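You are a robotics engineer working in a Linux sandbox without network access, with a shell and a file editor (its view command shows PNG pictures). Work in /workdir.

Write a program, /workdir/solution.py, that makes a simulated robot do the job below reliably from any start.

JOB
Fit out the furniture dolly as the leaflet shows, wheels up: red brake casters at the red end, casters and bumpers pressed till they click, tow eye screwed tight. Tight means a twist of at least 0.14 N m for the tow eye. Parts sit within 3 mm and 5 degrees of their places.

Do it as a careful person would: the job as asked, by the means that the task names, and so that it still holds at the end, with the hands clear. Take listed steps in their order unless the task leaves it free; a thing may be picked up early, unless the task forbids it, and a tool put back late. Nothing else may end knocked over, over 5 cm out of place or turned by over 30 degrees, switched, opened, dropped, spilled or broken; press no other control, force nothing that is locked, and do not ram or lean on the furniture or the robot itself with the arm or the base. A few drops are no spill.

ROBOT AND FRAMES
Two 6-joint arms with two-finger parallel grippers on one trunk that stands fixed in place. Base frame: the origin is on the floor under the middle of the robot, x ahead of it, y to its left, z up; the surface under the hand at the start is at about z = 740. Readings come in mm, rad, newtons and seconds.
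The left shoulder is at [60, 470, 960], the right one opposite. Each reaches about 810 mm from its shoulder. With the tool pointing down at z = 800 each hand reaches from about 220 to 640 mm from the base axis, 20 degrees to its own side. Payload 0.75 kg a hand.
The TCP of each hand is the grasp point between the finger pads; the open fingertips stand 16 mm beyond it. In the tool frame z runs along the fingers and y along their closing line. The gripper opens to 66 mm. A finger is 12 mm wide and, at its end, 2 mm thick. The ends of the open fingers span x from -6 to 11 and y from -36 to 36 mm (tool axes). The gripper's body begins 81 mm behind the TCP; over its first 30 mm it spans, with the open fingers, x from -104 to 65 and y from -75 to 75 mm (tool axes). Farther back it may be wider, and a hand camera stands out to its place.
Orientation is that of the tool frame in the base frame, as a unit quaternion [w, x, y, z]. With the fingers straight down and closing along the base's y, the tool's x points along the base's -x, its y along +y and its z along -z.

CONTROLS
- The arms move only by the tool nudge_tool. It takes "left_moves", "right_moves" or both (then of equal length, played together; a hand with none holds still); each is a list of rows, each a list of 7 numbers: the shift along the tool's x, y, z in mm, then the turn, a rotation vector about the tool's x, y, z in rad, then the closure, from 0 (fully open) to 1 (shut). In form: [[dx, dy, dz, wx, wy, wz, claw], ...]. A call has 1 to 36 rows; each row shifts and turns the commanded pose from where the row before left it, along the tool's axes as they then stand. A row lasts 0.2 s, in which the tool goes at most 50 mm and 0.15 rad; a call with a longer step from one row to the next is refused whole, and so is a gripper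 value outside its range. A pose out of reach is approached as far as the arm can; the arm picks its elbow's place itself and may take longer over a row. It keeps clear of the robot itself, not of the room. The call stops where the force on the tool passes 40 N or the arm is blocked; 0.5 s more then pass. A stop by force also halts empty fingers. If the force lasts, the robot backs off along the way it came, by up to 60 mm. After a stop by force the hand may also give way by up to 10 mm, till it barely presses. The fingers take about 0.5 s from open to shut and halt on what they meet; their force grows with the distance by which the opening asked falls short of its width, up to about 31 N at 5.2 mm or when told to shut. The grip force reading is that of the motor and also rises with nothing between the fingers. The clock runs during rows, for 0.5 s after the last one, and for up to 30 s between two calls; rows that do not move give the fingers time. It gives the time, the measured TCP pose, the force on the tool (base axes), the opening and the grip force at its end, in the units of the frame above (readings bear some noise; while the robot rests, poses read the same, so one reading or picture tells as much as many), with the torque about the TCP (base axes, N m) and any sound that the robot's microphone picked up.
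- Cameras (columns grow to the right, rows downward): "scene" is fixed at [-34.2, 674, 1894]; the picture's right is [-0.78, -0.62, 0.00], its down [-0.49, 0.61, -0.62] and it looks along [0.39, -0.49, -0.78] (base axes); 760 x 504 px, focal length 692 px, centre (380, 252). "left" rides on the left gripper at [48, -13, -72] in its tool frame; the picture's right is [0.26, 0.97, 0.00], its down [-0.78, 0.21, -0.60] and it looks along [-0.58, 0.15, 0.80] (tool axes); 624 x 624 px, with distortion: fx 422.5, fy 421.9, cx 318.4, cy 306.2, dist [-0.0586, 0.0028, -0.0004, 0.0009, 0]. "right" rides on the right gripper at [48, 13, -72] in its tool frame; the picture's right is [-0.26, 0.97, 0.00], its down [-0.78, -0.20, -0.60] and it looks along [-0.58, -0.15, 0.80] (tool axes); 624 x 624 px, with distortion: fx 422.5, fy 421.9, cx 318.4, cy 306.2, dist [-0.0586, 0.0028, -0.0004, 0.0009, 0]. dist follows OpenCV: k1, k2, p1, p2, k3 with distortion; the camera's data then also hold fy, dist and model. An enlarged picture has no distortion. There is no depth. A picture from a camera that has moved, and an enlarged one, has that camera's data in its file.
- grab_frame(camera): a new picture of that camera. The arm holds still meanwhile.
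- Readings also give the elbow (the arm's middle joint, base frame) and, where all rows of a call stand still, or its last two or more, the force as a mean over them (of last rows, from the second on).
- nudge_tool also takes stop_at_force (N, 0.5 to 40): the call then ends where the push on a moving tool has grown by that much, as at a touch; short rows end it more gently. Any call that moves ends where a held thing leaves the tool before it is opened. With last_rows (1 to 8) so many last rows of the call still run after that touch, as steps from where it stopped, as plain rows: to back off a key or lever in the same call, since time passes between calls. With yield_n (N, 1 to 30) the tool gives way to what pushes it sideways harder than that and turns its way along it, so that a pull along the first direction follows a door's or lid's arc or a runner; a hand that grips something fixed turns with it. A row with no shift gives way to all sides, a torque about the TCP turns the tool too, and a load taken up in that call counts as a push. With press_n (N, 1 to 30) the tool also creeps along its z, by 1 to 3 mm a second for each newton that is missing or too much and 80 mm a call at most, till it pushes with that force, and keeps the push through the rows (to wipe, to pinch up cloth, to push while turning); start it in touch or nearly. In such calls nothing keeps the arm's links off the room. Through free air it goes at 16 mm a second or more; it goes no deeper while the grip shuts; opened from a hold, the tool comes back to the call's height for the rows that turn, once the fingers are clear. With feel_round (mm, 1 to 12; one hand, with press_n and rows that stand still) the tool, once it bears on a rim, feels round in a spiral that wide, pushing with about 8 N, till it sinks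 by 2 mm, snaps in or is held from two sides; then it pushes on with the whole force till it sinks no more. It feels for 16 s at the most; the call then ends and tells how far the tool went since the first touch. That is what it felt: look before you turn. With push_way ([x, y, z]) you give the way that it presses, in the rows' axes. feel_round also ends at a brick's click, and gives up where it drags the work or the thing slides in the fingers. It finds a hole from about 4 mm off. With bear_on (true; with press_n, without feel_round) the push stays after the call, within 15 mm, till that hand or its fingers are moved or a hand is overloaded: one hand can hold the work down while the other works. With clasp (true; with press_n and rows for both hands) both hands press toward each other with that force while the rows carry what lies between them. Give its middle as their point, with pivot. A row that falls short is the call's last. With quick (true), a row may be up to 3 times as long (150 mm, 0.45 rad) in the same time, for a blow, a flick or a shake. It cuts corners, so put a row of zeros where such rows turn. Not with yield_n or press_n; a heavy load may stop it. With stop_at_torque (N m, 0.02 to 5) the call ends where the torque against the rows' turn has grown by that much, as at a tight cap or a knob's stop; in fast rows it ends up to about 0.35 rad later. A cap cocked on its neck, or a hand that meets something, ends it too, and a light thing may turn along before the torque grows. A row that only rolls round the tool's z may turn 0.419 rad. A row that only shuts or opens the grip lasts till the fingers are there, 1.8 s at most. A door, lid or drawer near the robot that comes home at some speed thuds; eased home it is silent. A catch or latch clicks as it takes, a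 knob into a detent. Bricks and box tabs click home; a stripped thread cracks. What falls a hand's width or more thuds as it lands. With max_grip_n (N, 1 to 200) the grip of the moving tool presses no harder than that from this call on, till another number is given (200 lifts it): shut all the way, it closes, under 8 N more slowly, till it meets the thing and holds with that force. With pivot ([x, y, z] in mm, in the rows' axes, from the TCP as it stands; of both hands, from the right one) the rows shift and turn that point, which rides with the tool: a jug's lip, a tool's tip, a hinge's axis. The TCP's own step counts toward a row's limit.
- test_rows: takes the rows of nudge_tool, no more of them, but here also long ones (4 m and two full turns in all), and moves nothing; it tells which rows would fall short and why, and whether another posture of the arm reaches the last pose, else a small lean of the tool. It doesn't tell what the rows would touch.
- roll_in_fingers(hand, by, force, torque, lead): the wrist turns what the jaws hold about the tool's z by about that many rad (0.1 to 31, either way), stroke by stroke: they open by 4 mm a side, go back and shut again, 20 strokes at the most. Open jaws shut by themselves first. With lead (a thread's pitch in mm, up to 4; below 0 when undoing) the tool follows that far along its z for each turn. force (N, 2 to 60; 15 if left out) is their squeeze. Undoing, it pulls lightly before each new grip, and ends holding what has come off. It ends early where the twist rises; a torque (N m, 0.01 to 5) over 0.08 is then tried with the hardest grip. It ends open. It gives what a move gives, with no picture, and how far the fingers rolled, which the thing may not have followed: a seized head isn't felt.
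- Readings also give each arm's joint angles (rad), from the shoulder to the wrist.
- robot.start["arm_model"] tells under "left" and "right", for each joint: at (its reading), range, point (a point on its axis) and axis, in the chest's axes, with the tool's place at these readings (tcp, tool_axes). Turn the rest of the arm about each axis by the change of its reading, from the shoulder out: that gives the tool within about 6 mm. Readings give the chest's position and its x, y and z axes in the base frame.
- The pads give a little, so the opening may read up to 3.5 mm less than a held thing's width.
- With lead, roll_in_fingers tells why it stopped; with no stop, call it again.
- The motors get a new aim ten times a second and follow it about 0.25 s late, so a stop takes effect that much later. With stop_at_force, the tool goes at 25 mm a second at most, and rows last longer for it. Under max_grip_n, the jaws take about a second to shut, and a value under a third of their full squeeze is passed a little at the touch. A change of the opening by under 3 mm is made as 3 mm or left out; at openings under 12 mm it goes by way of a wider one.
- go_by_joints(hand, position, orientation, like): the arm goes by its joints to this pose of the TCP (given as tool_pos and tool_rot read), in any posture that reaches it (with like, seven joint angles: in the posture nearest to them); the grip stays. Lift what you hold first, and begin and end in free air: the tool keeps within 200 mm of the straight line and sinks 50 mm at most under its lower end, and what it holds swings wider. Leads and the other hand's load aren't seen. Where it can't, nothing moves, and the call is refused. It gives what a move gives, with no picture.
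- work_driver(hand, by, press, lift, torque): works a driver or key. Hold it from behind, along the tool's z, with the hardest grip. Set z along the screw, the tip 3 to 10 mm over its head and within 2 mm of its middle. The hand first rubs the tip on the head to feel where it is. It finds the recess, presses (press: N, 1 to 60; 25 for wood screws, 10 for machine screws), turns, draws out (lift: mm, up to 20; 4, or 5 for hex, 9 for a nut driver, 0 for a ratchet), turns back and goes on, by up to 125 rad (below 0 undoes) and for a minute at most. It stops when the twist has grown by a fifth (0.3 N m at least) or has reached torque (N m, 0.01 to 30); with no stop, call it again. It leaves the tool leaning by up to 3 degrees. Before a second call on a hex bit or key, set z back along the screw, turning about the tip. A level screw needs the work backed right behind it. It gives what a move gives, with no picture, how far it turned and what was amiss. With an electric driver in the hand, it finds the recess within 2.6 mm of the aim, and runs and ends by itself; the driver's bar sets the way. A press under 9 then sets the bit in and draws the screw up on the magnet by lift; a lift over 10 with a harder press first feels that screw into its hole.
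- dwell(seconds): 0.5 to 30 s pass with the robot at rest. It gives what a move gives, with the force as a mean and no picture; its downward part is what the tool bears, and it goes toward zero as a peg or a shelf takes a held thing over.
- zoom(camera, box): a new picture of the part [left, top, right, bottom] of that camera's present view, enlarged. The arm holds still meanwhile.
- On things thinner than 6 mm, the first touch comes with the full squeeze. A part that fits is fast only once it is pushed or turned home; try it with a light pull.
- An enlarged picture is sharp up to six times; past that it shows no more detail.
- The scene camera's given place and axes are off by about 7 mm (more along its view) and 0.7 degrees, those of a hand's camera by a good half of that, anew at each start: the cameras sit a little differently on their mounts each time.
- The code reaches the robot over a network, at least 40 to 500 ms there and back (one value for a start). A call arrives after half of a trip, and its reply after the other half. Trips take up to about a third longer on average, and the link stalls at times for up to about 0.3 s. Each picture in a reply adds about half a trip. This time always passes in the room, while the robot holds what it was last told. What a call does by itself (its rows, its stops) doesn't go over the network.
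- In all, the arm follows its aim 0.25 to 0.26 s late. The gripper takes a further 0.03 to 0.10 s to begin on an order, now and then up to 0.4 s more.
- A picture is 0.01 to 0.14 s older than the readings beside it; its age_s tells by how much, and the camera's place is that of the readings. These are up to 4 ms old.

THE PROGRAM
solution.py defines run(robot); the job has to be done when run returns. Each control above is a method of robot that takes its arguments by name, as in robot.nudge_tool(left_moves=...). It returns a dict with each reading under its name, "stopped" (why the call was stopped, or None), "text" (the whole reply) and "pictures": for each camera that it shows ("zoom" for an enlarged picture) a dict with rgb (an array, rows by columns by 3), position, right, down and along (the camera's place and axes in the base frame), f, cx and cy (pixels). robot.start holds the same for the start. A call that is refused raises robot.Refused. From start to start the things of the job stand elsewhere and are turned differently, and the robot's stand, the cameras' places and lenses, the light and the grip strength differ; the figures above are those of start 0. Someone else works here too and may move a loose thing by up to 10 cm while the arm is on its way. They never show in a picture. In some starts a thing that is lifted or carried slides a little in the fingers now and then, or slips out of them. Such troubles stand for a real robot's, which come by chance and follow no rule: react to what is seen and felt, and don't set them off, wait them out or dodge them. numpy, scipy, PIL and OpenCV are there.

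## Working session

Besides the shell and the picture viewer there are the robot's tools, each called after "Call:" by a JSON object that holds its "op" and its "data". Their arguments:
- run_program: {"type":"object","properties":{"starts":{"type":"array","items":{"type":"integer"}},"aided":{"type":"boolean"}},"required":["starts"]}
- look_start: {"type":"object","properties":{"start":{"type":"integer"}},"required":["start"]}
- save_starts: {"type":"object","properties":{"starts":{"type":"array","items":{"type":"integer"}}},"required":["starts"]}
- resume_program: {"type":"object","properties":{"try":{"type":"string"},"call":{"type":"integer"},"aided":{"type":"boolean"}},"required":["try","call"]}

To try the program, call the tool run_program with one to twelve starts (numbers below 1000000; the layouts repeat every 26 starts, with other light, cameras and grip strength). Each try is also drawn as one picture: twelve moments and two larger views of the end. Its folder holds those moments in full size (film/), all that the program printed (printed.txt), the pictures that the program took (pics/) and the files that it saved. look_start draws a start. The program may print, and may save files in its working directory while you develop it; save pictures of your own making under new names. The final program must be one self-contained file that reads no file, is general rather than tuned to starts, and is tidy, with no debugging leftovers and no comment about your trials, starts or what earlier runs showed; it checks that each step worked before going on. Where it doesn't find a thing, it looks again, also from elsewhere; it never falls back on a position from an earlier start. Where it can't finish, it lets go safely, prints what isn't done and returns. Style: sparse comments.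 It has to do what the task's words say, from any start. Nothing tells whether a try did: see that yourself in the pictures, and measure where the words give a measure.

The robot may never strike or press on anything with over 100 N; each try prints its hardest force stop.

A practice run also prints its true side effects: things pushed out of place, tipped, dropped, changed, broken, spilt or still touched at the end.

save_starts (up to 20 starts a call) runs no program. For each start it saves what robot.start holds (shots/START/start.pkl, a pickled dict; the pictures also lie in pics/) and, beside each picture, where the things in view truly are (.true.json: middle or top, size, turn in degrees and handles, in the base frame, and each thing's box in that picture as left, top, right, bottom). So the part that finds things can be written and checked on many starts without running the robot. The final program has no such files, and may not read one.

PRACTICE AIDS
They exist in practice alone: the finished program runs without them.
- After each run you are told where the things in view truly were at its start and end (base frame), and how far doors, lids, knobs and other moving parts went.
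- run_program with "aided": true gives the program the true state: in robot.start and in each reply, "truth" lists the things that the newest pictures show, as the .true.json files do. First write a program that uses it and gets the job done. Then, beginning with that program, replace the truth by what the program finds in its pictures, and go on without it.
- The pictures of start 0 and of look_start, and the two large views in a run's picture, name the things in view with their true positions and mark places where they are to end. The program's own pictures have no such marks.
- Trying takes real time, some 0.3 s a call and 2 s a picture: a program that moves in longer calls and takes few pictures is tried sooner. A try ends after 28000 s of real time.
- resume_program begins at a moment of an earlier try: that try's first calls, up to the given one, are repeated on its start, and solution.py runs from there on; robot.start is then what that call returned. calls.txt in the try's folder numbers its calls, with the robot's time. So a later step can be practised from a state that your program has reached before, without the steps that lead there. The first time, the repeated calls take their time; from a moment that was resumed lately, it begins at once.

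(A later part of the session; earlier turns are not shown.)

```bash
cd /workdir; ls runs | tail -20; wc -l src/*; cat tools/mk.sh
```

```text
# Notes (dev only)
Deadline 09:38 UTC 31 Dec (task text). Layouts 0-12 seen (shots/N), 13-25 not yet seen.
Run 025 (aided, survey only): 40 41 43 66 67 69 = data for leaning casters
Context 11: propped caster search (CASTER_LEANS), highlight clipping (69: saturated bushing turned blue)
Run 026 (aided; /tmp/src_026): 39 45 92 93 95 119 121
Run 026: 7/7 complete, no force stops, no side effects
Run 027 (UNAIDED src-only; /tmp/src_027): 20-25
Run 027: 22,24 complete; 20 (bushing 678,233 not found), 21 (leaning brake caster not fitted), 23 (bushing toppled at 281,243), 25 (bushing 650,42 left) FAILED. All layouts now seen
023_start19
025_start40
025_start41
025_start43
025_start66
025_start67
025_start69
026_start119
026_start121
026_start39
026_start45
026_start92
026_start93
026_start95
027_start20
027_start21
027_start22
027_start23
027_start24
027_start25
   155 src/a_geom.py
   256 src/b_model.py
    87 src/c_parts.py
   187 src/d_arm.py
   208 src/e_body.py
   218 src/f_search.py
   242 src/g_world.py
   363 src/h_plan.py
   330 src/i_eyes.py
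   425 src/j_hands.py
   235 src/k_job.py
  2706 total
#!/bin/bash
# mk.sh [python line...] : dev build
cd /workdir; cat src/[a-x]_*.py exp/trace.py > solution.py; for l in "$@"; do echo "$l" >> solution.py; done; python3 -m py_compile solution.py; python3 -m pyflakes solution.py 2>/dev/null | head
```

```bash
cd /workdir; for s in 20 21 23 25; do echo == $s; tail -5 runs/027_start$s/printed.txt; wc -l runs/027_start$s/calls.txt; done; tools/mk.sh; cat src/g_world.py
```

```text
== 20
Stopped: no bushing is to be found
Not done: a bushing at the plain end; a plain caster at the plain end; a plain caster at the plain end; a brake caster at the red end; a brake caster at the red end
529 runs/027_start20/calls.txt
== 21
Not done: a brake caster at the red end
599 runs/027_start21/calls.txt
== 23
Not done: a bushing at the red end; a plain caster at the plain end; a plain caster at the plain end; a brake caster at the red end; a brake caster at the red end
690 runs/027_start23/calls.txt
== 25
Not done: a bushing at the plain end; a plain caster at the plain end; a plain caster at the plain end; a brake caster at the red end; a brake caster at the red end
414 runs/027_start25/calls.txt


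# ---------------------------------------------------------------- what stands on the table

FIXTURES = ("bushing block", "caster block", "tray")
PLAIN, FAINT = ("brake caster", "bumper", "bushing"), ("plain caster", "eye")   # the faint ones are as grey as the table
PARTS = PLAIN + FAINT
WANTED = {"bushing block": 1, "caster block": 1, "tray": 1, "brake caster": 2, "plain caster": 2, "bumper": 2, "bushing": 4, "eye": 1}
FULL_MERIT = {"frame": 12000, "bushing block": 3000, "caster block": 2000, "tray": 6000, "brake caster": 700,
              "plain caster": 500, "bumper": 1500, "bushing": 300, "eye": 150}
FULL_SCORE = {"frame": 0.7, "caster block": 0.7, "tray": 0.8, "brake caster": 0.85, "plain caster": 0.85, "eye": 0.85,
              "bushing": 0.9}
CELL, MAP_LOW, MAP_HIGH = 3.0, vec(90, -720), vec(870, 690)
MAP = np.stack(np.meshgrid(*[np.arange(a, b, CELL) for a, b in zip(MAP_LOW, MAP_HIGH)], indexing="ij"), -1)
MAP_POINTS = np.dstack([MAP, np.full(MAP.shape[:2], TABLE)])


def spun(pose, step=20, period=360):
    return [pose.turned(turn(EZ * angle * DEG)) for angle in range(0, period, step)]


def cells_of(points):
    at = np.clip(np.rint((points[..., :2] - MAP_LOW) / CELL).astype(int), 0, np.subtract(MAP.shape[:2], 1))
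    return at[..., 0], at[..., 1]


def heights_of(scene):
    heights = np.full(MAP.shape[:2], TABLE, np.float32)
    tops = [pose @ solid.corners for solids, pose in scene for solid in solids]
    for corners in sorted(tops, key=lambda corners: corners[:, 2].max()):
        outline = cv2.convexHull(np.stack(cells_of(corners)[::-1], 1).astype(np.int32))
        cv2.fillConvexPoly(heights, outline, float(max(corners[:, 2].max(), TABLE)))
    return heights


def widened(heights, radius):
    size = 2 * round(radius / CELL) + 1
    return cv2.dilate(heights, cv2.getStructuringElement(cv2.MORPH_ELLIPSE, (size, size)))


def room_from(blocked):
    return ndimage.distance_transform_edt(~blocked) * CELL


def quality(kind, fit):
    return fit.score / FULL_SCORE.get(kind, 1) * min(fit.merit / FULL_MERIT[kind], 1)


class Thing:
    """A block or a part. One that sits on the frame keeps its pose in the frame's axes."""

    def __init__(self, kind, pose):
        self.kind, self.home, self.failed = kind, pose, []
        self.fitted, self.clicks = False, 0
        self.place(pose)

    def place(self, pose, body=None):
        self.local, self.body = pose, body

    @property
    def pose(self):
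        return self.body.frame @ self.local if self.body else self.local

    @property
    def middle(self):
        corners = LOOKS[self.kind].corners
        return self.pose @ ((corners.min(0) + corners.max(0)) / 2)


class Find:
    def __init__(self, kind, fit, evidence, odds):
        self.kind, self.fit, self.evidence, self.odds = kind, fit, evidence, odds
        self.middle, self.checks = Thing(kind, fit.pose).middle, {}

    @property
    def quality(self):
        return self.odds * quality(self.kind, self.fit)


class World:
    def __init__(self, body):
        self.body, self.things, self.first_yaw = body, [], body.frame.yaw
        self.front, self.left, self.refuted = 240.0, 520.0, []
        self.clear = np.zeros(MAP.shape[:2], bool)
        self.beyond, self.leeway = np.zeros(MAP.shape[:2]), np.inf

    def of(self, *kinds):
        return [thing for thing in self.things if thing.kind in kinds]

    def loose(self, *kinds):
        return [thing for thing in self.of(*kinds) if not thing.fitted]

    def missing(self, kinds=PARTS):
        return [kind for kind in kinds if len(self.of(kind)) < WANTED[kind]]

    def scene(self, without=None, near=None):
        things = [thing for thing in self.things if thing is not without
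                  and (near is None or norm((thing.middle - near)[:2]) < 190)]
        return [(SHAPES["frame"], self.body.frame)] + [(SHAPES[thing.kind], thing.pose) for thing in things]

    def inside(self, points):
        right = min([thing.pose.p[1] - 230 for thing in self.of("caster block")], default=-560)
        x, y = points[..., 0], points[..., 1]
        return (x > self.front - 15) & (x < 790) & (y > right) & (y < self.left + 15) & (self.beyond[cells_of(points)] < self.leeway)

    def holes(self, kind, without=None):
        holes = []
        if kind in (*CASTERS, "eye"):
            holes += [block.pose @ hole for block in self.of("caster block") for hole in CASTER_HOLES]
        if kind == "bushing":
            holes += [self.body.frame @ socket for socket in SOCKETS]
            holes += [block.pose @ hole for block in self.of("bushing block") for hole in BUSHING_HOLES]
        if kind == "eye":
            holes += [self.body.frame @ (INSERT + 4 * EZ)] + [block.pose @ EYE_HOLE for block in self.of("bushing block")]
        taken = [thing.pose.p for thing in self.things if thing is not without and thing.kind not in FIXTURES]
        return [hole for hole in holes if all(norm(hole - point) > 20 for point in taken)]

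    def in_hole(self, thing, pose):
        return tilt_of(pose.R) < 20 * DEG and any(norm(pose.p - hole) < 7 for hole in self.holes(thing.kind, thing))

    def block_under(self, point):
        for block in self.of(*FIXTURES[:2]):
            if np.all(np.abs(block.pose.inv() @ point - EZ * BLOCK_TOP) < (50, 68, 6)):
                return block

    def on_frame(self, point):
        return np.all(np.abs(self.body.frame.inv() @ point)[:2] < (165, 112))

    def settle(self, thing, pose):
        """Note where a loose thing is. On the frame it goes along with it, and a block takes along what stands in it."""
        for part in self.loose(*PARTS) if thing.kind in FIXTURES else ():
            if self.block_under(part.pose.p) is thing:
                part.place(pose @ thing.pose.inv() @ part.pose)
        local = self.body.frame.inv() @ pose
        carried = self.on_frame(pose.p) and (local @ LOOKS[thing.kind].corners)[:, 2].min() > 6
        thing.place(*((local, self.body) if carried else (pose,)))

    def level(self):
        heights = heights_of(self.scene()[:1] + [(SHAPES[block.kind], block.pose) for block in self.of(*FIXTURES)])
        return lambda point: heights[cells_of(point)]

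    def finds(self, picture, kinds, propped=False):
        """What a picture shows of the missing things: those that rest by themselves, or those propped against another."""
        kinds = [kind for kind in self.missing(kinds) if LOOKS[kind].propped or not propped]
        if not kinds:
            return []
        found, level, evidence = [], self.level(), Evidence(picture, self.scene(), even="tray" not in kinds)
        near = room_from(heights_of(self.scene()) > TABLE) < (55 if propped else np.inf)
        for kind in kinds:
            count, holes = WANTED[kind] - len(self.of(kind)) + 3 + propped, [] if propped else self.holes(kind)
            for fit in evidence.search(kind, lambda points: self.inside(points) & near[cells_of(points)], count, holes,
                                       level if kind in PARTS and not propped else lambda point: TABLE, propped):
                if norm(fit.pose.p - picture.pose.p) > 400 and any(kind == k and norm(fit.pose.p - p) < 20 for k, p in self.refuted):
                    continue
                upright = tilt_of(fit.pose.R) < 20 * DEG
                odds = 1.0 if upright != (kind in CASTERS) else 0.6 if kind == "eye" else 0.85
                found.append(Find(kind, fit, evidence, 1.15 if upright and any(norm(fit.pose.p - hole) < 7 for hole in holes) else odds))
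        return found

    def has_room_for(self, find):
        rivals, room = (FIXTURES, 70) if find.kind in FIXTURES else (PARTS, 20)
        return self.missing([find.kind]) and all(norm(find.middle - other.middle) > room for other in self.of(*rivals))

    def map_table(self, pictures, leeway):
        taken = heights_of(self.scene()) > TABLE
        xs, ys = MAP[taken].T
        fronts, lefts, unshaded, clear = [], [], room_from(taken) > 20, np.zeros_like(taken)
        for picture in pictures:
            evidence = Evidence(picture, self.scene())
            pixels = picture.project(MAP_POINTS)
            seen = picture.has_in_view(MAP_POINTS) & (sample(evidence.bare.astype(np.float32), pixels / evidence.STEP) > 0.99)
            clear |= seen & (sample(evidence.unexplained.astype(np.float32), pixels / evidence.STEP) < 2.5)
            tone = np.where((seen & unshaded)[..., None], tones(picture.colours(pixels)) * (1, 2.5, 2.5), np.nan)
            rows, columns = MAP[:, 0, 0], MAP[0, :, 1]
            fronts += first_edge(tone[rows < xs.min() + 15][::-1][:, np.abs(columns) < 420], rows[rows < xs.min() + 15][::-1])
            lefts += first_edge(tone[(rows > xs.min()) & (rows < 760)][:, columns > ys.max() - 15].swapaxes(0, 1),
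                                columns[columns > ys.max() - 15])
        self.front = sorted(fronts)[len(fronts) // 2] if fronts else xs.min() - 10
        self.left = sorted(lefts)[(len(lefts) - 1) // 2] if lefts else ys.max() + 10
        # Behind and to the right of the job's things stand the leaflet and other work.
        outline = np.concatenate([MAP[taken], [(MAP_LOW[0], ys.min() - 30), (MAP_LOW[0], MAP_HIGH[1]), (xs.max() - 30, MAP_HIGH[1])]])
        area = np.zeros(MAP.shape[:2], np.uint8)
        cv2.fillConvexPoly(area, cv2.convexHull(np.stack(cells_of(outline)[::-1], 1).astype(np.int32)), 1)
        self.beyond, self.leeway = room_from(area > 0), leeway
        self.clear = (ndimage.binary_closing(clear, iterations=2) | ndimage.binary_dilation(taken, iterations=5))
        self.clear &= (MAP[..., 0] > self.front) & (MAP[..., 1] < self.left) & (self.beyond < 10)

    def backdrop(self):
        return (TABLE + np.clip(2.2 * (self.beyond - 18), 0, 190)).astype(np.float32)

    def heights(self, without=None):
        return np.maximum(heights_of(self.scene(without)), self.backdrop())

    def on_table(self, thing, stances=None, avoid=False, count=16, arms=None):
        if stances is None:
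            stances = [LOOKS[thing.kind].stances[(1 if thing.pose.R[2, 1] < 0 else 2) if thing.kind in CASTERS else 0]]
        turned = []
        for stance in stances:
            corners = stance @ LOOKS[thing.kind].corners
            turned += [spin @ stance.moved(-(corners.min(0) + corners.max(0)) / 2 * (1, 1, 0)) for spin in spun(Pose(), 30)]
        outlines = np.array([pose @ part_points(thing.kind) for pose in turned])
        room = room_from(~self.clear | (heights_of(self.scene(thing)) > TABLE) | avoid)
        points = MAP_POINTS[::3, ::3][room[::3, ::3] > 30]
        far = np.max([np.linalg.norm(points - arm.shoulder, axis=1) for arm in arms or self.body.arms.values()], 0)
        spots, poses = [], []
        far = np.maximum(far, 480) + 50 * self.hazard(thing, points)
        for point in points[np.argsort(far - 2 * np.minimum(room[cells_of(points)], 65))]:
            if len(spots) < count and all(norm(point - spot) > 30 + 4 * len(spots) for spot in spots):
                fitting = np.flatnonzero(room[cells_of(outlines + point)].min(1) > 16)
                spots += [point] * bool(len(fitting))
                poses += [turned[k].moved(point) for k in fitting]
        return poses

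    def rests(self, thing, goal, due):
        """Poses in which a part may be set down on its way; in the frame only if its step is due."""
        holes = [hole for hole in self.holes(thing.kind, thing) if (due or self.block_under(hole)) and norm(hole - goal) > 20]
        poses = [pose for hole in holes for pose in spun(Pose(hole), 30)]
        if thing.kind in CASTERS:
            others = [other.pose @ AXLE for other in self.loose(*CASTERS) if other is not thing]
            poses = [pose for pose in poses if all(norm(pose @ AXLE - axle) > 60 for axle in others)]
        if thing.kind in (*CASTERS, "eye"):
            return poses + (self.on_table(thing, count=10) if tilt_of(thing.pose.R) > 60 * DEG else [])
        poses += self.on_table(thing)
        # What lies the wrong way up or round is turned in two steps.
        if tilt_of(thing.pose.R) > 60 * DEG:
            poses += self.on_table(thing, LOOKS[thing.kind].stances[slice(3, None) if thing.kind == "bumper" else slice(1, 2)], count=5)
        return poses

    def hazard(self, thing, points):
        """The cost of leaving a part at each of these points: on the table a bushing may topple and roll."""
        x, y, z = points.T
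        margin = np.minimum(x - self.front, self.left - y)
        return (thing.kind == "bushing") * (z < TABLE + SHANK + 3) * (1 + np.maximum(130 - margin, 0) / 30)


def first_edge(tone, places):
    change = tone[3:] - tone[:-3]
    strength = [norm(np.median(line[np.isfinite(line[:, 0])], 0)) if np.isfinite(line[:, 0]).sum() > 0.4 * len(line) else -1 for line in change]
    for k in range(2, len(strength) - 1):
        if strength[k] > 0.05 and strength[k] >= strength[k + 1] and 0 <= strength[k - 2] < strength[k]:
            return [(places[k] + places[k + 3]) / 2]
    return []
```

```bash
cd /workdir; cat src/h_plan.py
```

```text
# ---------------------------------------------------------------- ways to hold a part and to bring it to its place

PINCH = vec(3, 0, 11)                      # where the fingertips hold a part, in the tool's axes
FACES = 6.3                                # the opening on the faces of the eye's ring
GAPE = 24.0                                # how much wider than a part the fingers open for it
RELAY, HANDOVER, TOO_HARD = 3.0, 4.0, 40.0
TWIST = 24                                 # degrees by which a bushing is turned to ease it in
OTHER = {"left": "right", "right": "left"}
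SIDE = {"left": 1, "right": -1}


def stacked(poses):
    return np.array([pose.R for pose in poses]), np.array([pose.p for pose in poses])


def composed(outer, inner):
    (Ra, pa), (Rb, pb) = outer, inner
    return Ra[:, None] @ Rb, pa[:, None] + pb @ np.swapaxes(Ra, 1, 2)


def sprinkled(solids, spacing):
    ends = np.concatenate([solid.ends for solid in solids])
    points = np.concatenate([np.linspace(a, b, 2 + int(norm(b - a) / spacing)) for a, b in ends])
    return points[np.unique(np.round(points / (0.4 * spacing)), axis=0, return_index=True)[1]]


@functools.lru_cache(None)
def part_points(kind):
    return sprinkled(SHAPES[kind], 20)


@functools.lru_cache(None)
def hand_points(opening):
    return sprinkled(finger_shapes(opening), 16), sprinkled(carriage_shapes(opening) + PALM, 32)


class Grip:
    """The tool's pose in the axes of the part that it holds."""

    def __init__(self, tool, width, cost=0.0, mounts=0, swivels=False, gape=None):
        """`mounts` is the greatest lean of the hand, in degrees, at which this grip may fit the part."""
        self.tool, self.width, self.cost, self.mounts, self.swivels = tool, width, cost, mounts, swivels
        self.gape = gape or min(round(width + GAPE), OPENING)
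        lean = math.atan2(-tool.R[2, 0], -tool.R[2, 2]) / DEG
        # The camera sees a part's tip best when it is on the lower side of a leaning hand.
        self.mount_cost = max(15 - lean, 0) / 35 + (max(abs(lean) - 30, 0) / 14) ** 2 if -tool.R[2, 2] > math.cos(mounts * DEG) else np.inf

    def slid(self, tool):
        return Grip(tool, self.width, self.cost, self.mounts, self.swivels, self.gape)

    def narrowed(self):
        return Grip(self.tool, self.width, self.cost + 1.5, self.mounts, self.swivels, round(self.width + 11))


def pinches(centre, closing, approach, angles, width, cost=0.0, pinch=PINCH, **uses):
    grips = []
    for angle, y in itertools.product(angles, (closing, -closing)):
        z = turn(closing * angle * DEG) @ approach
        R = np.stack([np.cross(y, z), y, z], 1)
        grips.append(Grip(Pose(centre - R @ pinch, R), width, cost, **uses))
    return grips


def both_ways(*angles):
    return sorted({sign * angle for angle in angles for sign in (1, -1)})


ROUND = [turn(EZ * angle * DEG) @ EX for angle in range(0, 180, 20)]
# With the wheel on the camera's side a caster hides its stem, so those grips cost more.
CASTER_GRIPS = ([Grip(grip.tool, 25.3, 0.5 * (grip.tool.R[0, 0] > 0), mounts=62)
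                 for grip in pinches(vec(2, 0, 24), EY, -EZ, both_ways(0, 15, 28, 38, 46, 54), 25.3)]
                + pinches(AXLE, EY, -EZ, (0, 20, 35, 50, 65), 25.3, 0.5)
                + pinches(vec(0, 0, -11), EX, EZ, both_ways(45, 60, 75), 9.0, 0.5)
                + pinches(vec(0, 0, -15), EX, EZ, both_ways(90), 9.0, 0.8)
                + [grip for angle in (-30, 0, 30) for grip in pinches(AXLE, turn(EY * angle * DEG) @ EX, turn(EY * angle * DEG) @ EZ,
                                                                      both_ways(55, 90, 110, 130), 49.0, 1.0, swivels=True)])
GRIPS = {"plain caster": CASTER_GRIPS, "brake caster": CASTER_GRIPS,
         "bushing": [grip for way in ROUND for grip in pinches(vec(0, 0, 6), way, -EZ, both_ways(0, 18, 30, 42, 52), 26.5, mounts=62)
                     + pinches(vec(0, 0, 5), way, -EZ, both_ways(90, 135), 26.5, 1.0)],
         "bumper": (pinches(vec(0, 0, 15), EX, -EZ, both_ways(0, 15, 28, 38, 46, 54), 33.0, mounts=62)
                    + pinches(vec(0, 0, 13), EX, -EZ, both_ways(135), 33.0, 1.0)
                    + pinches(vec(0, 0, 13), EZ, EX, both_ways(0, 45, 135) + [180], 26.0, 1.0)),
         "eye": (pinches(-EZ * EYE_SHANK, EY, -EZ, [0], FACES, pinch=EZ * 32.5, mounts=11, gape=44)
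                 + pinches(-EZ * EYE_SHANK, EY, -EZ, both_ways(5), FACES, 1.0, EZ * 33.0, mounts=11, gape=44)
                 + pinches(-EZ * EYE_SHANK, EY, -EZ, both_ways(9), FACES, 2.2, EZ * 33.5, mounts=11, gape=44)
                 + pinches(vec(0, 0, RING), EX, -EZ, both_ways(0, 25, 42, 54, 66), 33.2, 4.0))}


def at_work(grips):
    """The grips as the hand stands when it fits the part: however it took the eye's faces, it turns it plumb."""
    return [GRIPS["eye"][0] if grip.width == FACES else grip for grip in grips]


class Relief:
    """The heights of all that a hand must keep clear of."""

    def __init__(self, heights):
        self.heights = heights
        # For the fingers, then for the hand's body: heights widened by a margin, and the cost of dipping into them.
        self.levels = [[(heights - 3, np.inf), (widened(heights, 3) - 3, 2.0), (widened(heights, 9) - 3, 0.5)],
                       [(widened(heights, 6) + 3, np.inf), (widened(heights, 9) + 9, 2.0), (widened(heights, 18) + 16, 0.5)]]

    def crowding(self, R, p, groups):
        cost = np.zeros(len(p))
        for points, levels in zip(groups, self.levels):
            at = (R.reshape(-1, 3) @ points.T).reshape(len(p), 3, -1).swapaxes(1, 2) + p[:, None]
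            cells = cells_of(at)
            cost += np.max([np.where((at[..., 2] < heights[cells]).any(1), price, 0) for heights, price in levels], 0)
        return cost

    def cost(self, arm, poses, grips, lift=35):
        """How awkward each grip is at each pose of a part, and a little above it."""
        R, p = composed(stacked(poses), stacked([grip.tool for grip in grips]))
        cost = np.maximum(arm.strain(R, p), arm.strain(R, p + lift * EZ) - 0.5) + [grip.cost for grip in grips]
        cost[np.outer([abs(pose.R[2, 1]) < 0.95 for pose in poses], [grip.swivels for grip in grips])] = np.inf
        gapes = np.array([grip.gape for grip in grips])
        for gape in set(gapes):
            tried = np.isfinite(cost) & (gapes == gape)
            if tried.any():
                cost[tried] += self.crowding(R[tried], p[tried], hand_points(gape))
        return cost


def clashes(grips, others):
    """The cost of two hands holding one part at once, for each pair of grips, as they come and go."""
    def reaching(held, coming):
        clouds = [grip.tool @ np.concatenate([np.concatenate(hand_points(opening)) - back * EZ for opening, back in
                                              ((round(grip.width), 0), (grip.gape, 0), (grip.gape, 25))]) for grip in coming]
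        starts, cloud = np.cumsum([0] + [len(points) for points in clouds[:-1]]), np.concatenate(clouds)
        room = []
        for grip in held:
            points = grip.tool.inv() @ cloud
            gaps = [solid.distance(points) * (1 if k < 2 else 0.45) for k, solid in enumerate(hand_shapes(grip.width))]
            room.append(np.minimum.reduceat(np.min(gaps, 0), starts))
        return np.array(room)

    room = np.minimum(reaching(grips, others), reaching(others, grips).T)
    return np.where(room > 5, np.maximum(11 - room, 0) / 3, np.inf)


@functools.lru_cache(None)
def caster_clashes(grips):
    """A caster held by its wheel swings, so it is neither given nor taken that way."""
    firm = [[k for k, grip in enumerate(some) if not grip.swivels] for some in (grips, CASTER_GRIPS)]
    cost = np.full((len(grips), len(CASTER_GRIPS)), np.inf)
    if firm[0]:
        cost[np.ix_(*firm)] = clashes([grips[k] for k in firm[0]], [CASTER_GRIPS[k] for k in firm[1]])
    return cost


MEETING_TURNS = Rotation.random(900, random_state=1).as_matrix()


class Route:
    """The cheapest way of a part to any of some poses: at once, set down to be taken anew, or from hand to hand."""

    def __init__(self, world, thing, goals, mounting=True, holding=None):
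        self.world, self.thing, self.goals, self.mounting, self.arms = world, thing, goals, mounting, world.body.arms
        self.relief = Relief(world.heights(thing))
        self.grips = GRIPS[thing.kind] + [holding] * bool(holding)
        extra = [grip.mount_cost for grip in self.grips] if mounting else world.hazard(thing, stacked(goals)[1])[:, None]
        grips = at_work(self.grips) if mounting else self.grips
        self.direct = {hand: self.relief.cost(arm, goals, grips) + extra for hand, arm in self.arms.items()}
        if mounting and thing.kind == "bushing":           # the arm must be free to twist it on to a neighbouring goal
            self.direct = {hand: np.maximum(cost, np.minimum(np.roll(cost, 1, 0), np.roll(cost, -1, 0)) - 0.5)
                           for hand, cost in self.direct.items()}
        self.to_go = {hand: self.direct[hand].min(0) for hand in HANDS}
        self.rests, self.meetings = [], []

    def widen(self, cost):
        if cost < RELAY or self.rests or self.meetings:
            return self
        self.rests = self.world.rests(self.thing, self.goals[0].p, self.mounting)
        if self.rests:
            self.resting = {hand: self.relief.cost(arm, self.rests, self.grips) for hand, arm in self.arms.items()}
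            self.relay = RELAY + self.world.hazard(self.thing, stacked(self.rests)[1])
        if self.thing.kind in CASTERS:
            self.meetings = [Pose((self.world.front + 95, 0, TABLE + 150), R) for R in MEETING_TURNS]
            pointing = composed(stacked(self.meetings), stacked([grip.tool for grip in self.grips]))[0][..., 1, 2]
            self.meeting = {hand: self.relief.cost(arm, self.meetings, self.grips) + 8 * np.maximum(SIDE[hand] * pointing + 0.2, 0)
                            for hand, arm in self.arms.items()}
            self.clash = caster_clashes(tuple(CASTER_GRIPS))
            if len(self.grips) > len(CASTER_GRIPS):
                self.clash = np.pad(np.vstack([self.clash, caster_clashes((self.grips[-1],))]), ((0, 0), (0, 1)), constant_values=np.inf)
        for _ in range(3):
            self.to_go = {hand: np.min([cost.min(0) for cost in self.ways(hand).values()], 0) for hand in HANDS}
        return self

    def ways(self, hand):
        ways, usual = {"goal": self.direct[hand]}, slice(len(GRIPS[self.thing.kind]))
        if self.rests:
            onward = np.min([(self.resting[taker] + self.to_go[taker])[:, usual].min(1) for taker in HANDS], 0)
            ways["rest"] = self.resting[hand] + (onward + self.relay)[:, None]
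        if self.meetings:
            onward = self.meeting[OTHER[hand]] + self.to_go[OTHER[hand]]
            ways["hand over"] = self.meeting[hand] + HANDOVER + np.stack(
                [(onward[:, np.isfinite(row)] + row[np.isfinite(row)]).min(1, initial=np.inf) for row in self.clash], 1)
        return ways

    def first(self):
        """The cost from where the part lies, and the hand and grip to take it by."""
        return self.widen(self.taking()[0]).taking()

    def taking(self):
        grips, pose = self.grips + [grip.narrowed() for grip in self.grips], self.thing.pose
        costs = np.array([self.relief.cost(self.arms[hand], [pose], grips)[0] + np.tile(self.to_go[hand], 2) for hand in HANDS])
        for hand, tool in self.thing.failed:
            costs[HANDS.index(hand)] += [2.5 * (norm(rotvec(tool.T @ (pose @ grip.tool).R)) < 0.3) for grip in grips]
        hand, grip = np.unravel_index(costs.argmin(), costs.shape)
        return costs.min(), HANDS[hand], grips[grip]

    def next(self, hand):
        """The cost from the grip held now, the step to take, the part's pose at it and the other hand's grip."""
        self.widen(self.direct[hand][:, -1].min())
        step, costs = min(((step, costs[:, -1]) for step, costs in self.ways(hand).items()), key=lambda way: way[1].min())
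        k, taken = costs.argmin(), None
        if step == "hand over":
            taken = self.grips[(self.meeting[OTHER[hand]][k] + self.to_go[OTHER[hand]] + self.clash[-1]).argmin()]
        return costs[k], step, {"goal": self.goals, "rest": self.rests, "hand over": self.meetings}[step][k], taken


# ---------------------------------------------------------------- the places on the frame, and moving the frame into reach

class Seat:
    def __init__(self, kind, point, name):
        self.kind, self.point, self.name, self.thing, self.tries = kind, point, name, None, 0
        self.poses = spun(Pose(point), 180 if kind == "bumper" else TWIST)

    def goals(self, frame):
        return [frame @ pose for pose in self.poses]

    def holds(self, thing, frame):
        return norm((thing.pose.p - frame @ self.point)[:2]) < 9 and tilt_of(thing.pose.R) < 20 * DEG


class Hole:
    """A pose for a part in the frame or a block, which goes along with what is learnt of them."""

    def __init__(self, world, pose):
        self.body, self.block = world.body, world.block_under(pose.p)
        self.local = self.carrier.inv() @ pose

    @property
    def carrier(self):
        return flat(*self.block.pose.p[:2], self.block.pose.yaw, self.block.pose.p[2]) if self.block else self.body.frame

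    @property
    def pose(self):
        return self.carrier @ self.local


def leaflet_steps():
    ends = {-1: "plain", 1: "red"}
    return [[Seat("bumper", vec(PIN_X * end, 0, BAR_TOP), f"the bumper at the {ends[end]} end") for end in ends],
            [Seat("eye", INSERT, "the tow eye")],
            [Seat("bushing", socket, f"a bushing at the {ends[np.sign(socket[0])]} end") for socket in SOCKETS],
            *[[Seat(kind, socket + FLANGE * EZ, f"a {kind} at the {ends[end]} end") for socket in SOCKETS if socket[0] * end > 0]
              for end, kind in ((-1, "plain caster"), (1, "brake caster"))]]


def reach_cost(arm, seat, frames):
    grips = at_work(grip for grip in GRIPS[seat.kind] if np.isfinite(grip.mount_cost))
    if seat.kind == "bumper":
        R, p = composed(frames, stacked([Pose(seat.point) @ grip.tool for grip in grips]))
        return (arm.strain(R, p + 20 * EZ) + [grip.mount_cost for grip in grips]).min(1)
    radii = np.arange(200.0, 900.0, 10)
    grips = [grip for grip in grips if abs(grip.tool.R[0, 1]) > 0.99] if seat.kind == "bushing" else grips
    yaws = (np.arange(4) * 90 + TWIST / 2) * DEG
    poses = [flat(*(arm.shoulder[:2] + (r, 0)), yaw, TABLE + seat.point[2] + 20) for r in radii for yaw in yaws]
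    cost = arm.strain(*composed(stacked(poses), stacked([grip.tool for grip in grips]))) + [grip.mount_cost for grip in grips]
    places = frames[1] + frames[0] @ seat.point
    table = np.minimum(cost.reshape(len(radii), -1).min(1), TOO_HARD)
    return np.interp(np.linalg.norm((places - arm.shoulder)[:, :2], axis=1), radii, table)


RAIL_GRIPS = [grip for x in range(-105, 106, 35) for y in (-82.5, 82.5)
              for grip in pinches(vec(x, y, RAIL_TOP - 8), EY, -EZ, both_ways(0, 16, 32, 44), 54.0, 0.5 * (abs(x) > 80))]
FOOTPRINT = vec(170, 110)


def frame_stack(places):
    return turns(EZ, places[..., 2]), np.concatenate([places[..., :2], np.full(places.shape[:-1] + (1,), TABLE)], -1)


def room_beside(places, points):
    R, p = frame_stack(places)
    local = (points - p[..., None, :2]) @ R[..., :2, :2]
    return (np.abs(local) - FOOTPRINT).max(-1).min(-1)


def borne(world, frames, point):
    return (frames[1] + frames[0] @ point)[..., 0] > world.front + 12


class Shift:
    def __init__(self, path, in_the_way):
        self.path, self.in_the_way, self.grips = [flat(*place) for place in path], in_the_way, {}

    def swept(self):
        return widened(heights_of([([box(*zip(-FOOTPRINT, FOOTPRINT), (0, 1), "wood")], pose) for pose in self.path]), 12) > TABLE

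    def find_grips(self, world):
        scene = [(SHAPES[thing.kind], thing.pose) for thing in world.things if not thing.body and thing not in self.in_the_way]
        around = Relief(np.maximum(heights_of(scene), world.backdrop()))
        carried = Relief(heights_of(world.scene()[:1] + [(SHAPES[thing.kind], thing.pose) for thing in world.things if thing.body]))
        carried.levels[0] = [(heights - 20 * (heights < TABLE + RAIL_TOP), price) for heights, price in carried.levels[0]]
        costs = {hand: np.maximum(around.cost(arm, self.path[::3], RAIL_GRIPS).max(0), carried.cost(arm, self.path[:1], RAIL_GRIPS)[0])
                 for hand, arm in world.body.arms.items()}
        options = {hand: [k for k in np.argsort(costs[hand])[:30] if costs[hand][k] < 6] for hand in HANDS}
        if not all(options.values()):
            return np.inf
        left, right = ([RAIL_GRIPS[k] for k in options[hand]] for hand in HANDS)
        apart = np.array([[(self.path[0].R @ (a.tool @ PINCH - b.tool @ PINCH)) for b in right] for a in left])
        total = costs["left"][options["left"], None] + costs["right"][options["right"]] + clashes(left, right) * 3
        total += np.where(apart[..., 1] > 100, np.maximum(200 - np.linalg.norm(apart, axis=2), 0) / 40, np.inf)
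        a, b = np.unravel_index(total.argmin(), total.shape)
        self.grips = {"left": left[a], "right": right[b]}
        return total.min()


def shifts_for(world, seat, later):
    """Slides of the frame that bring a seat into reach, and the later ones too if may be; the best first."""
    here, arms = world.body.state[Body.SLOTS["frame"]], world.body.arms
    moves = np.array(list(itertools.product(np.arange(-225, 81, 15), np.arange(-180, 181, 15), np.arange(-42, 43, 7) * DEG)))
    places = here + moves
    frames = frame_stack(places)
    margin = 35 * np.abs(np.sin(places[:, 2]))
    steady = np.all([borne(world, (frames[0], frames[1] - margin[:, None] * EX), vec(x, 0, 0)) for x in (-100, 100)], 0)
    keep = steady & borne(world, frames, seat.point) & (places[:, 0] < max(here[0] + 1, 480))
    moves, places = moves[keep], places[keep]
    frames = frame_stack(places)

    def need(seat):
        parts = [thing.pose.p for thing in world.loose(seat.kind)]
        price = 3 * RELAY if seat.kind == "eye" else RELAY
        detour = {hand: price * all(norm(point - arm.shoulder) > 740 for point in parts) for hand, arm in arms.items()}
        cost = np.min([reach_cost(arm, seat, frames) + detour[hand] for hand, arm in arms.items()], 0)
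        return np.where(borne(world, frames, seat.point), cost, np.inf)

    cost = 1.5 * need(seat) + sum(np.minimum(need(other), 9) * (0.7 if other.kind in ("bumper", "eye") else 0.35) for other in later)
    cost += np.linalg.norm(moves * (1, 1, 200), axis=1) / 120 + 4 * (np.abs(wrap(places[:, 2] - world.first_yaw)) > 28.5 * DEG)
    keep = np.argsort(cost)[:2500]
    keep = keep[cost[keep] < 2 * TOO_HARD]
    # The frame goes straight, or first toward the robot and then sideways and round.
    share = np.linspace(0, 1, 7)[:, None]
    legs = np.array([np.tile(share, 3), np.clip(np.hstack([2 * share, 2 * share - 1, 2 * share - 1]), 0, 1)])
    paths = (here + moves[keep, None, None] * legs).reshape(-1, len(share), 3)
    cost = (cost[keep, None] + (0, 0.3)).ravel()
    blocking = {}
    for thing in world.things:
        if not thing.body and norm(thing.pose.p[:2] - here[:2]) < 520:
            points = (thing.pose @ part_points(thing.kind))[:, :2]
            points = points if thing.kind in FIXTURES else points[ConvexHull(points).vertices]
            room = room_beside(paths, points)
            blocking[thing] = room.min(1) < min(10, room[0, 0] - 1)
            cost += np.where(blocking[thing], RELAY if thing.kind in ("bushing", "bumper") else np.inf, 0)
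    offered = []
    for k in np.argsort(cost):
        if np.isfinite(cost[k]) and all(norm((paths[k, -1] - place) * (1, 1, 200)) > 32 for place in offered):
            offered.append(paths[k, -1])
            yield Shift(paths[k], [thing for thing in blocking if blocking[thing][k]])
```

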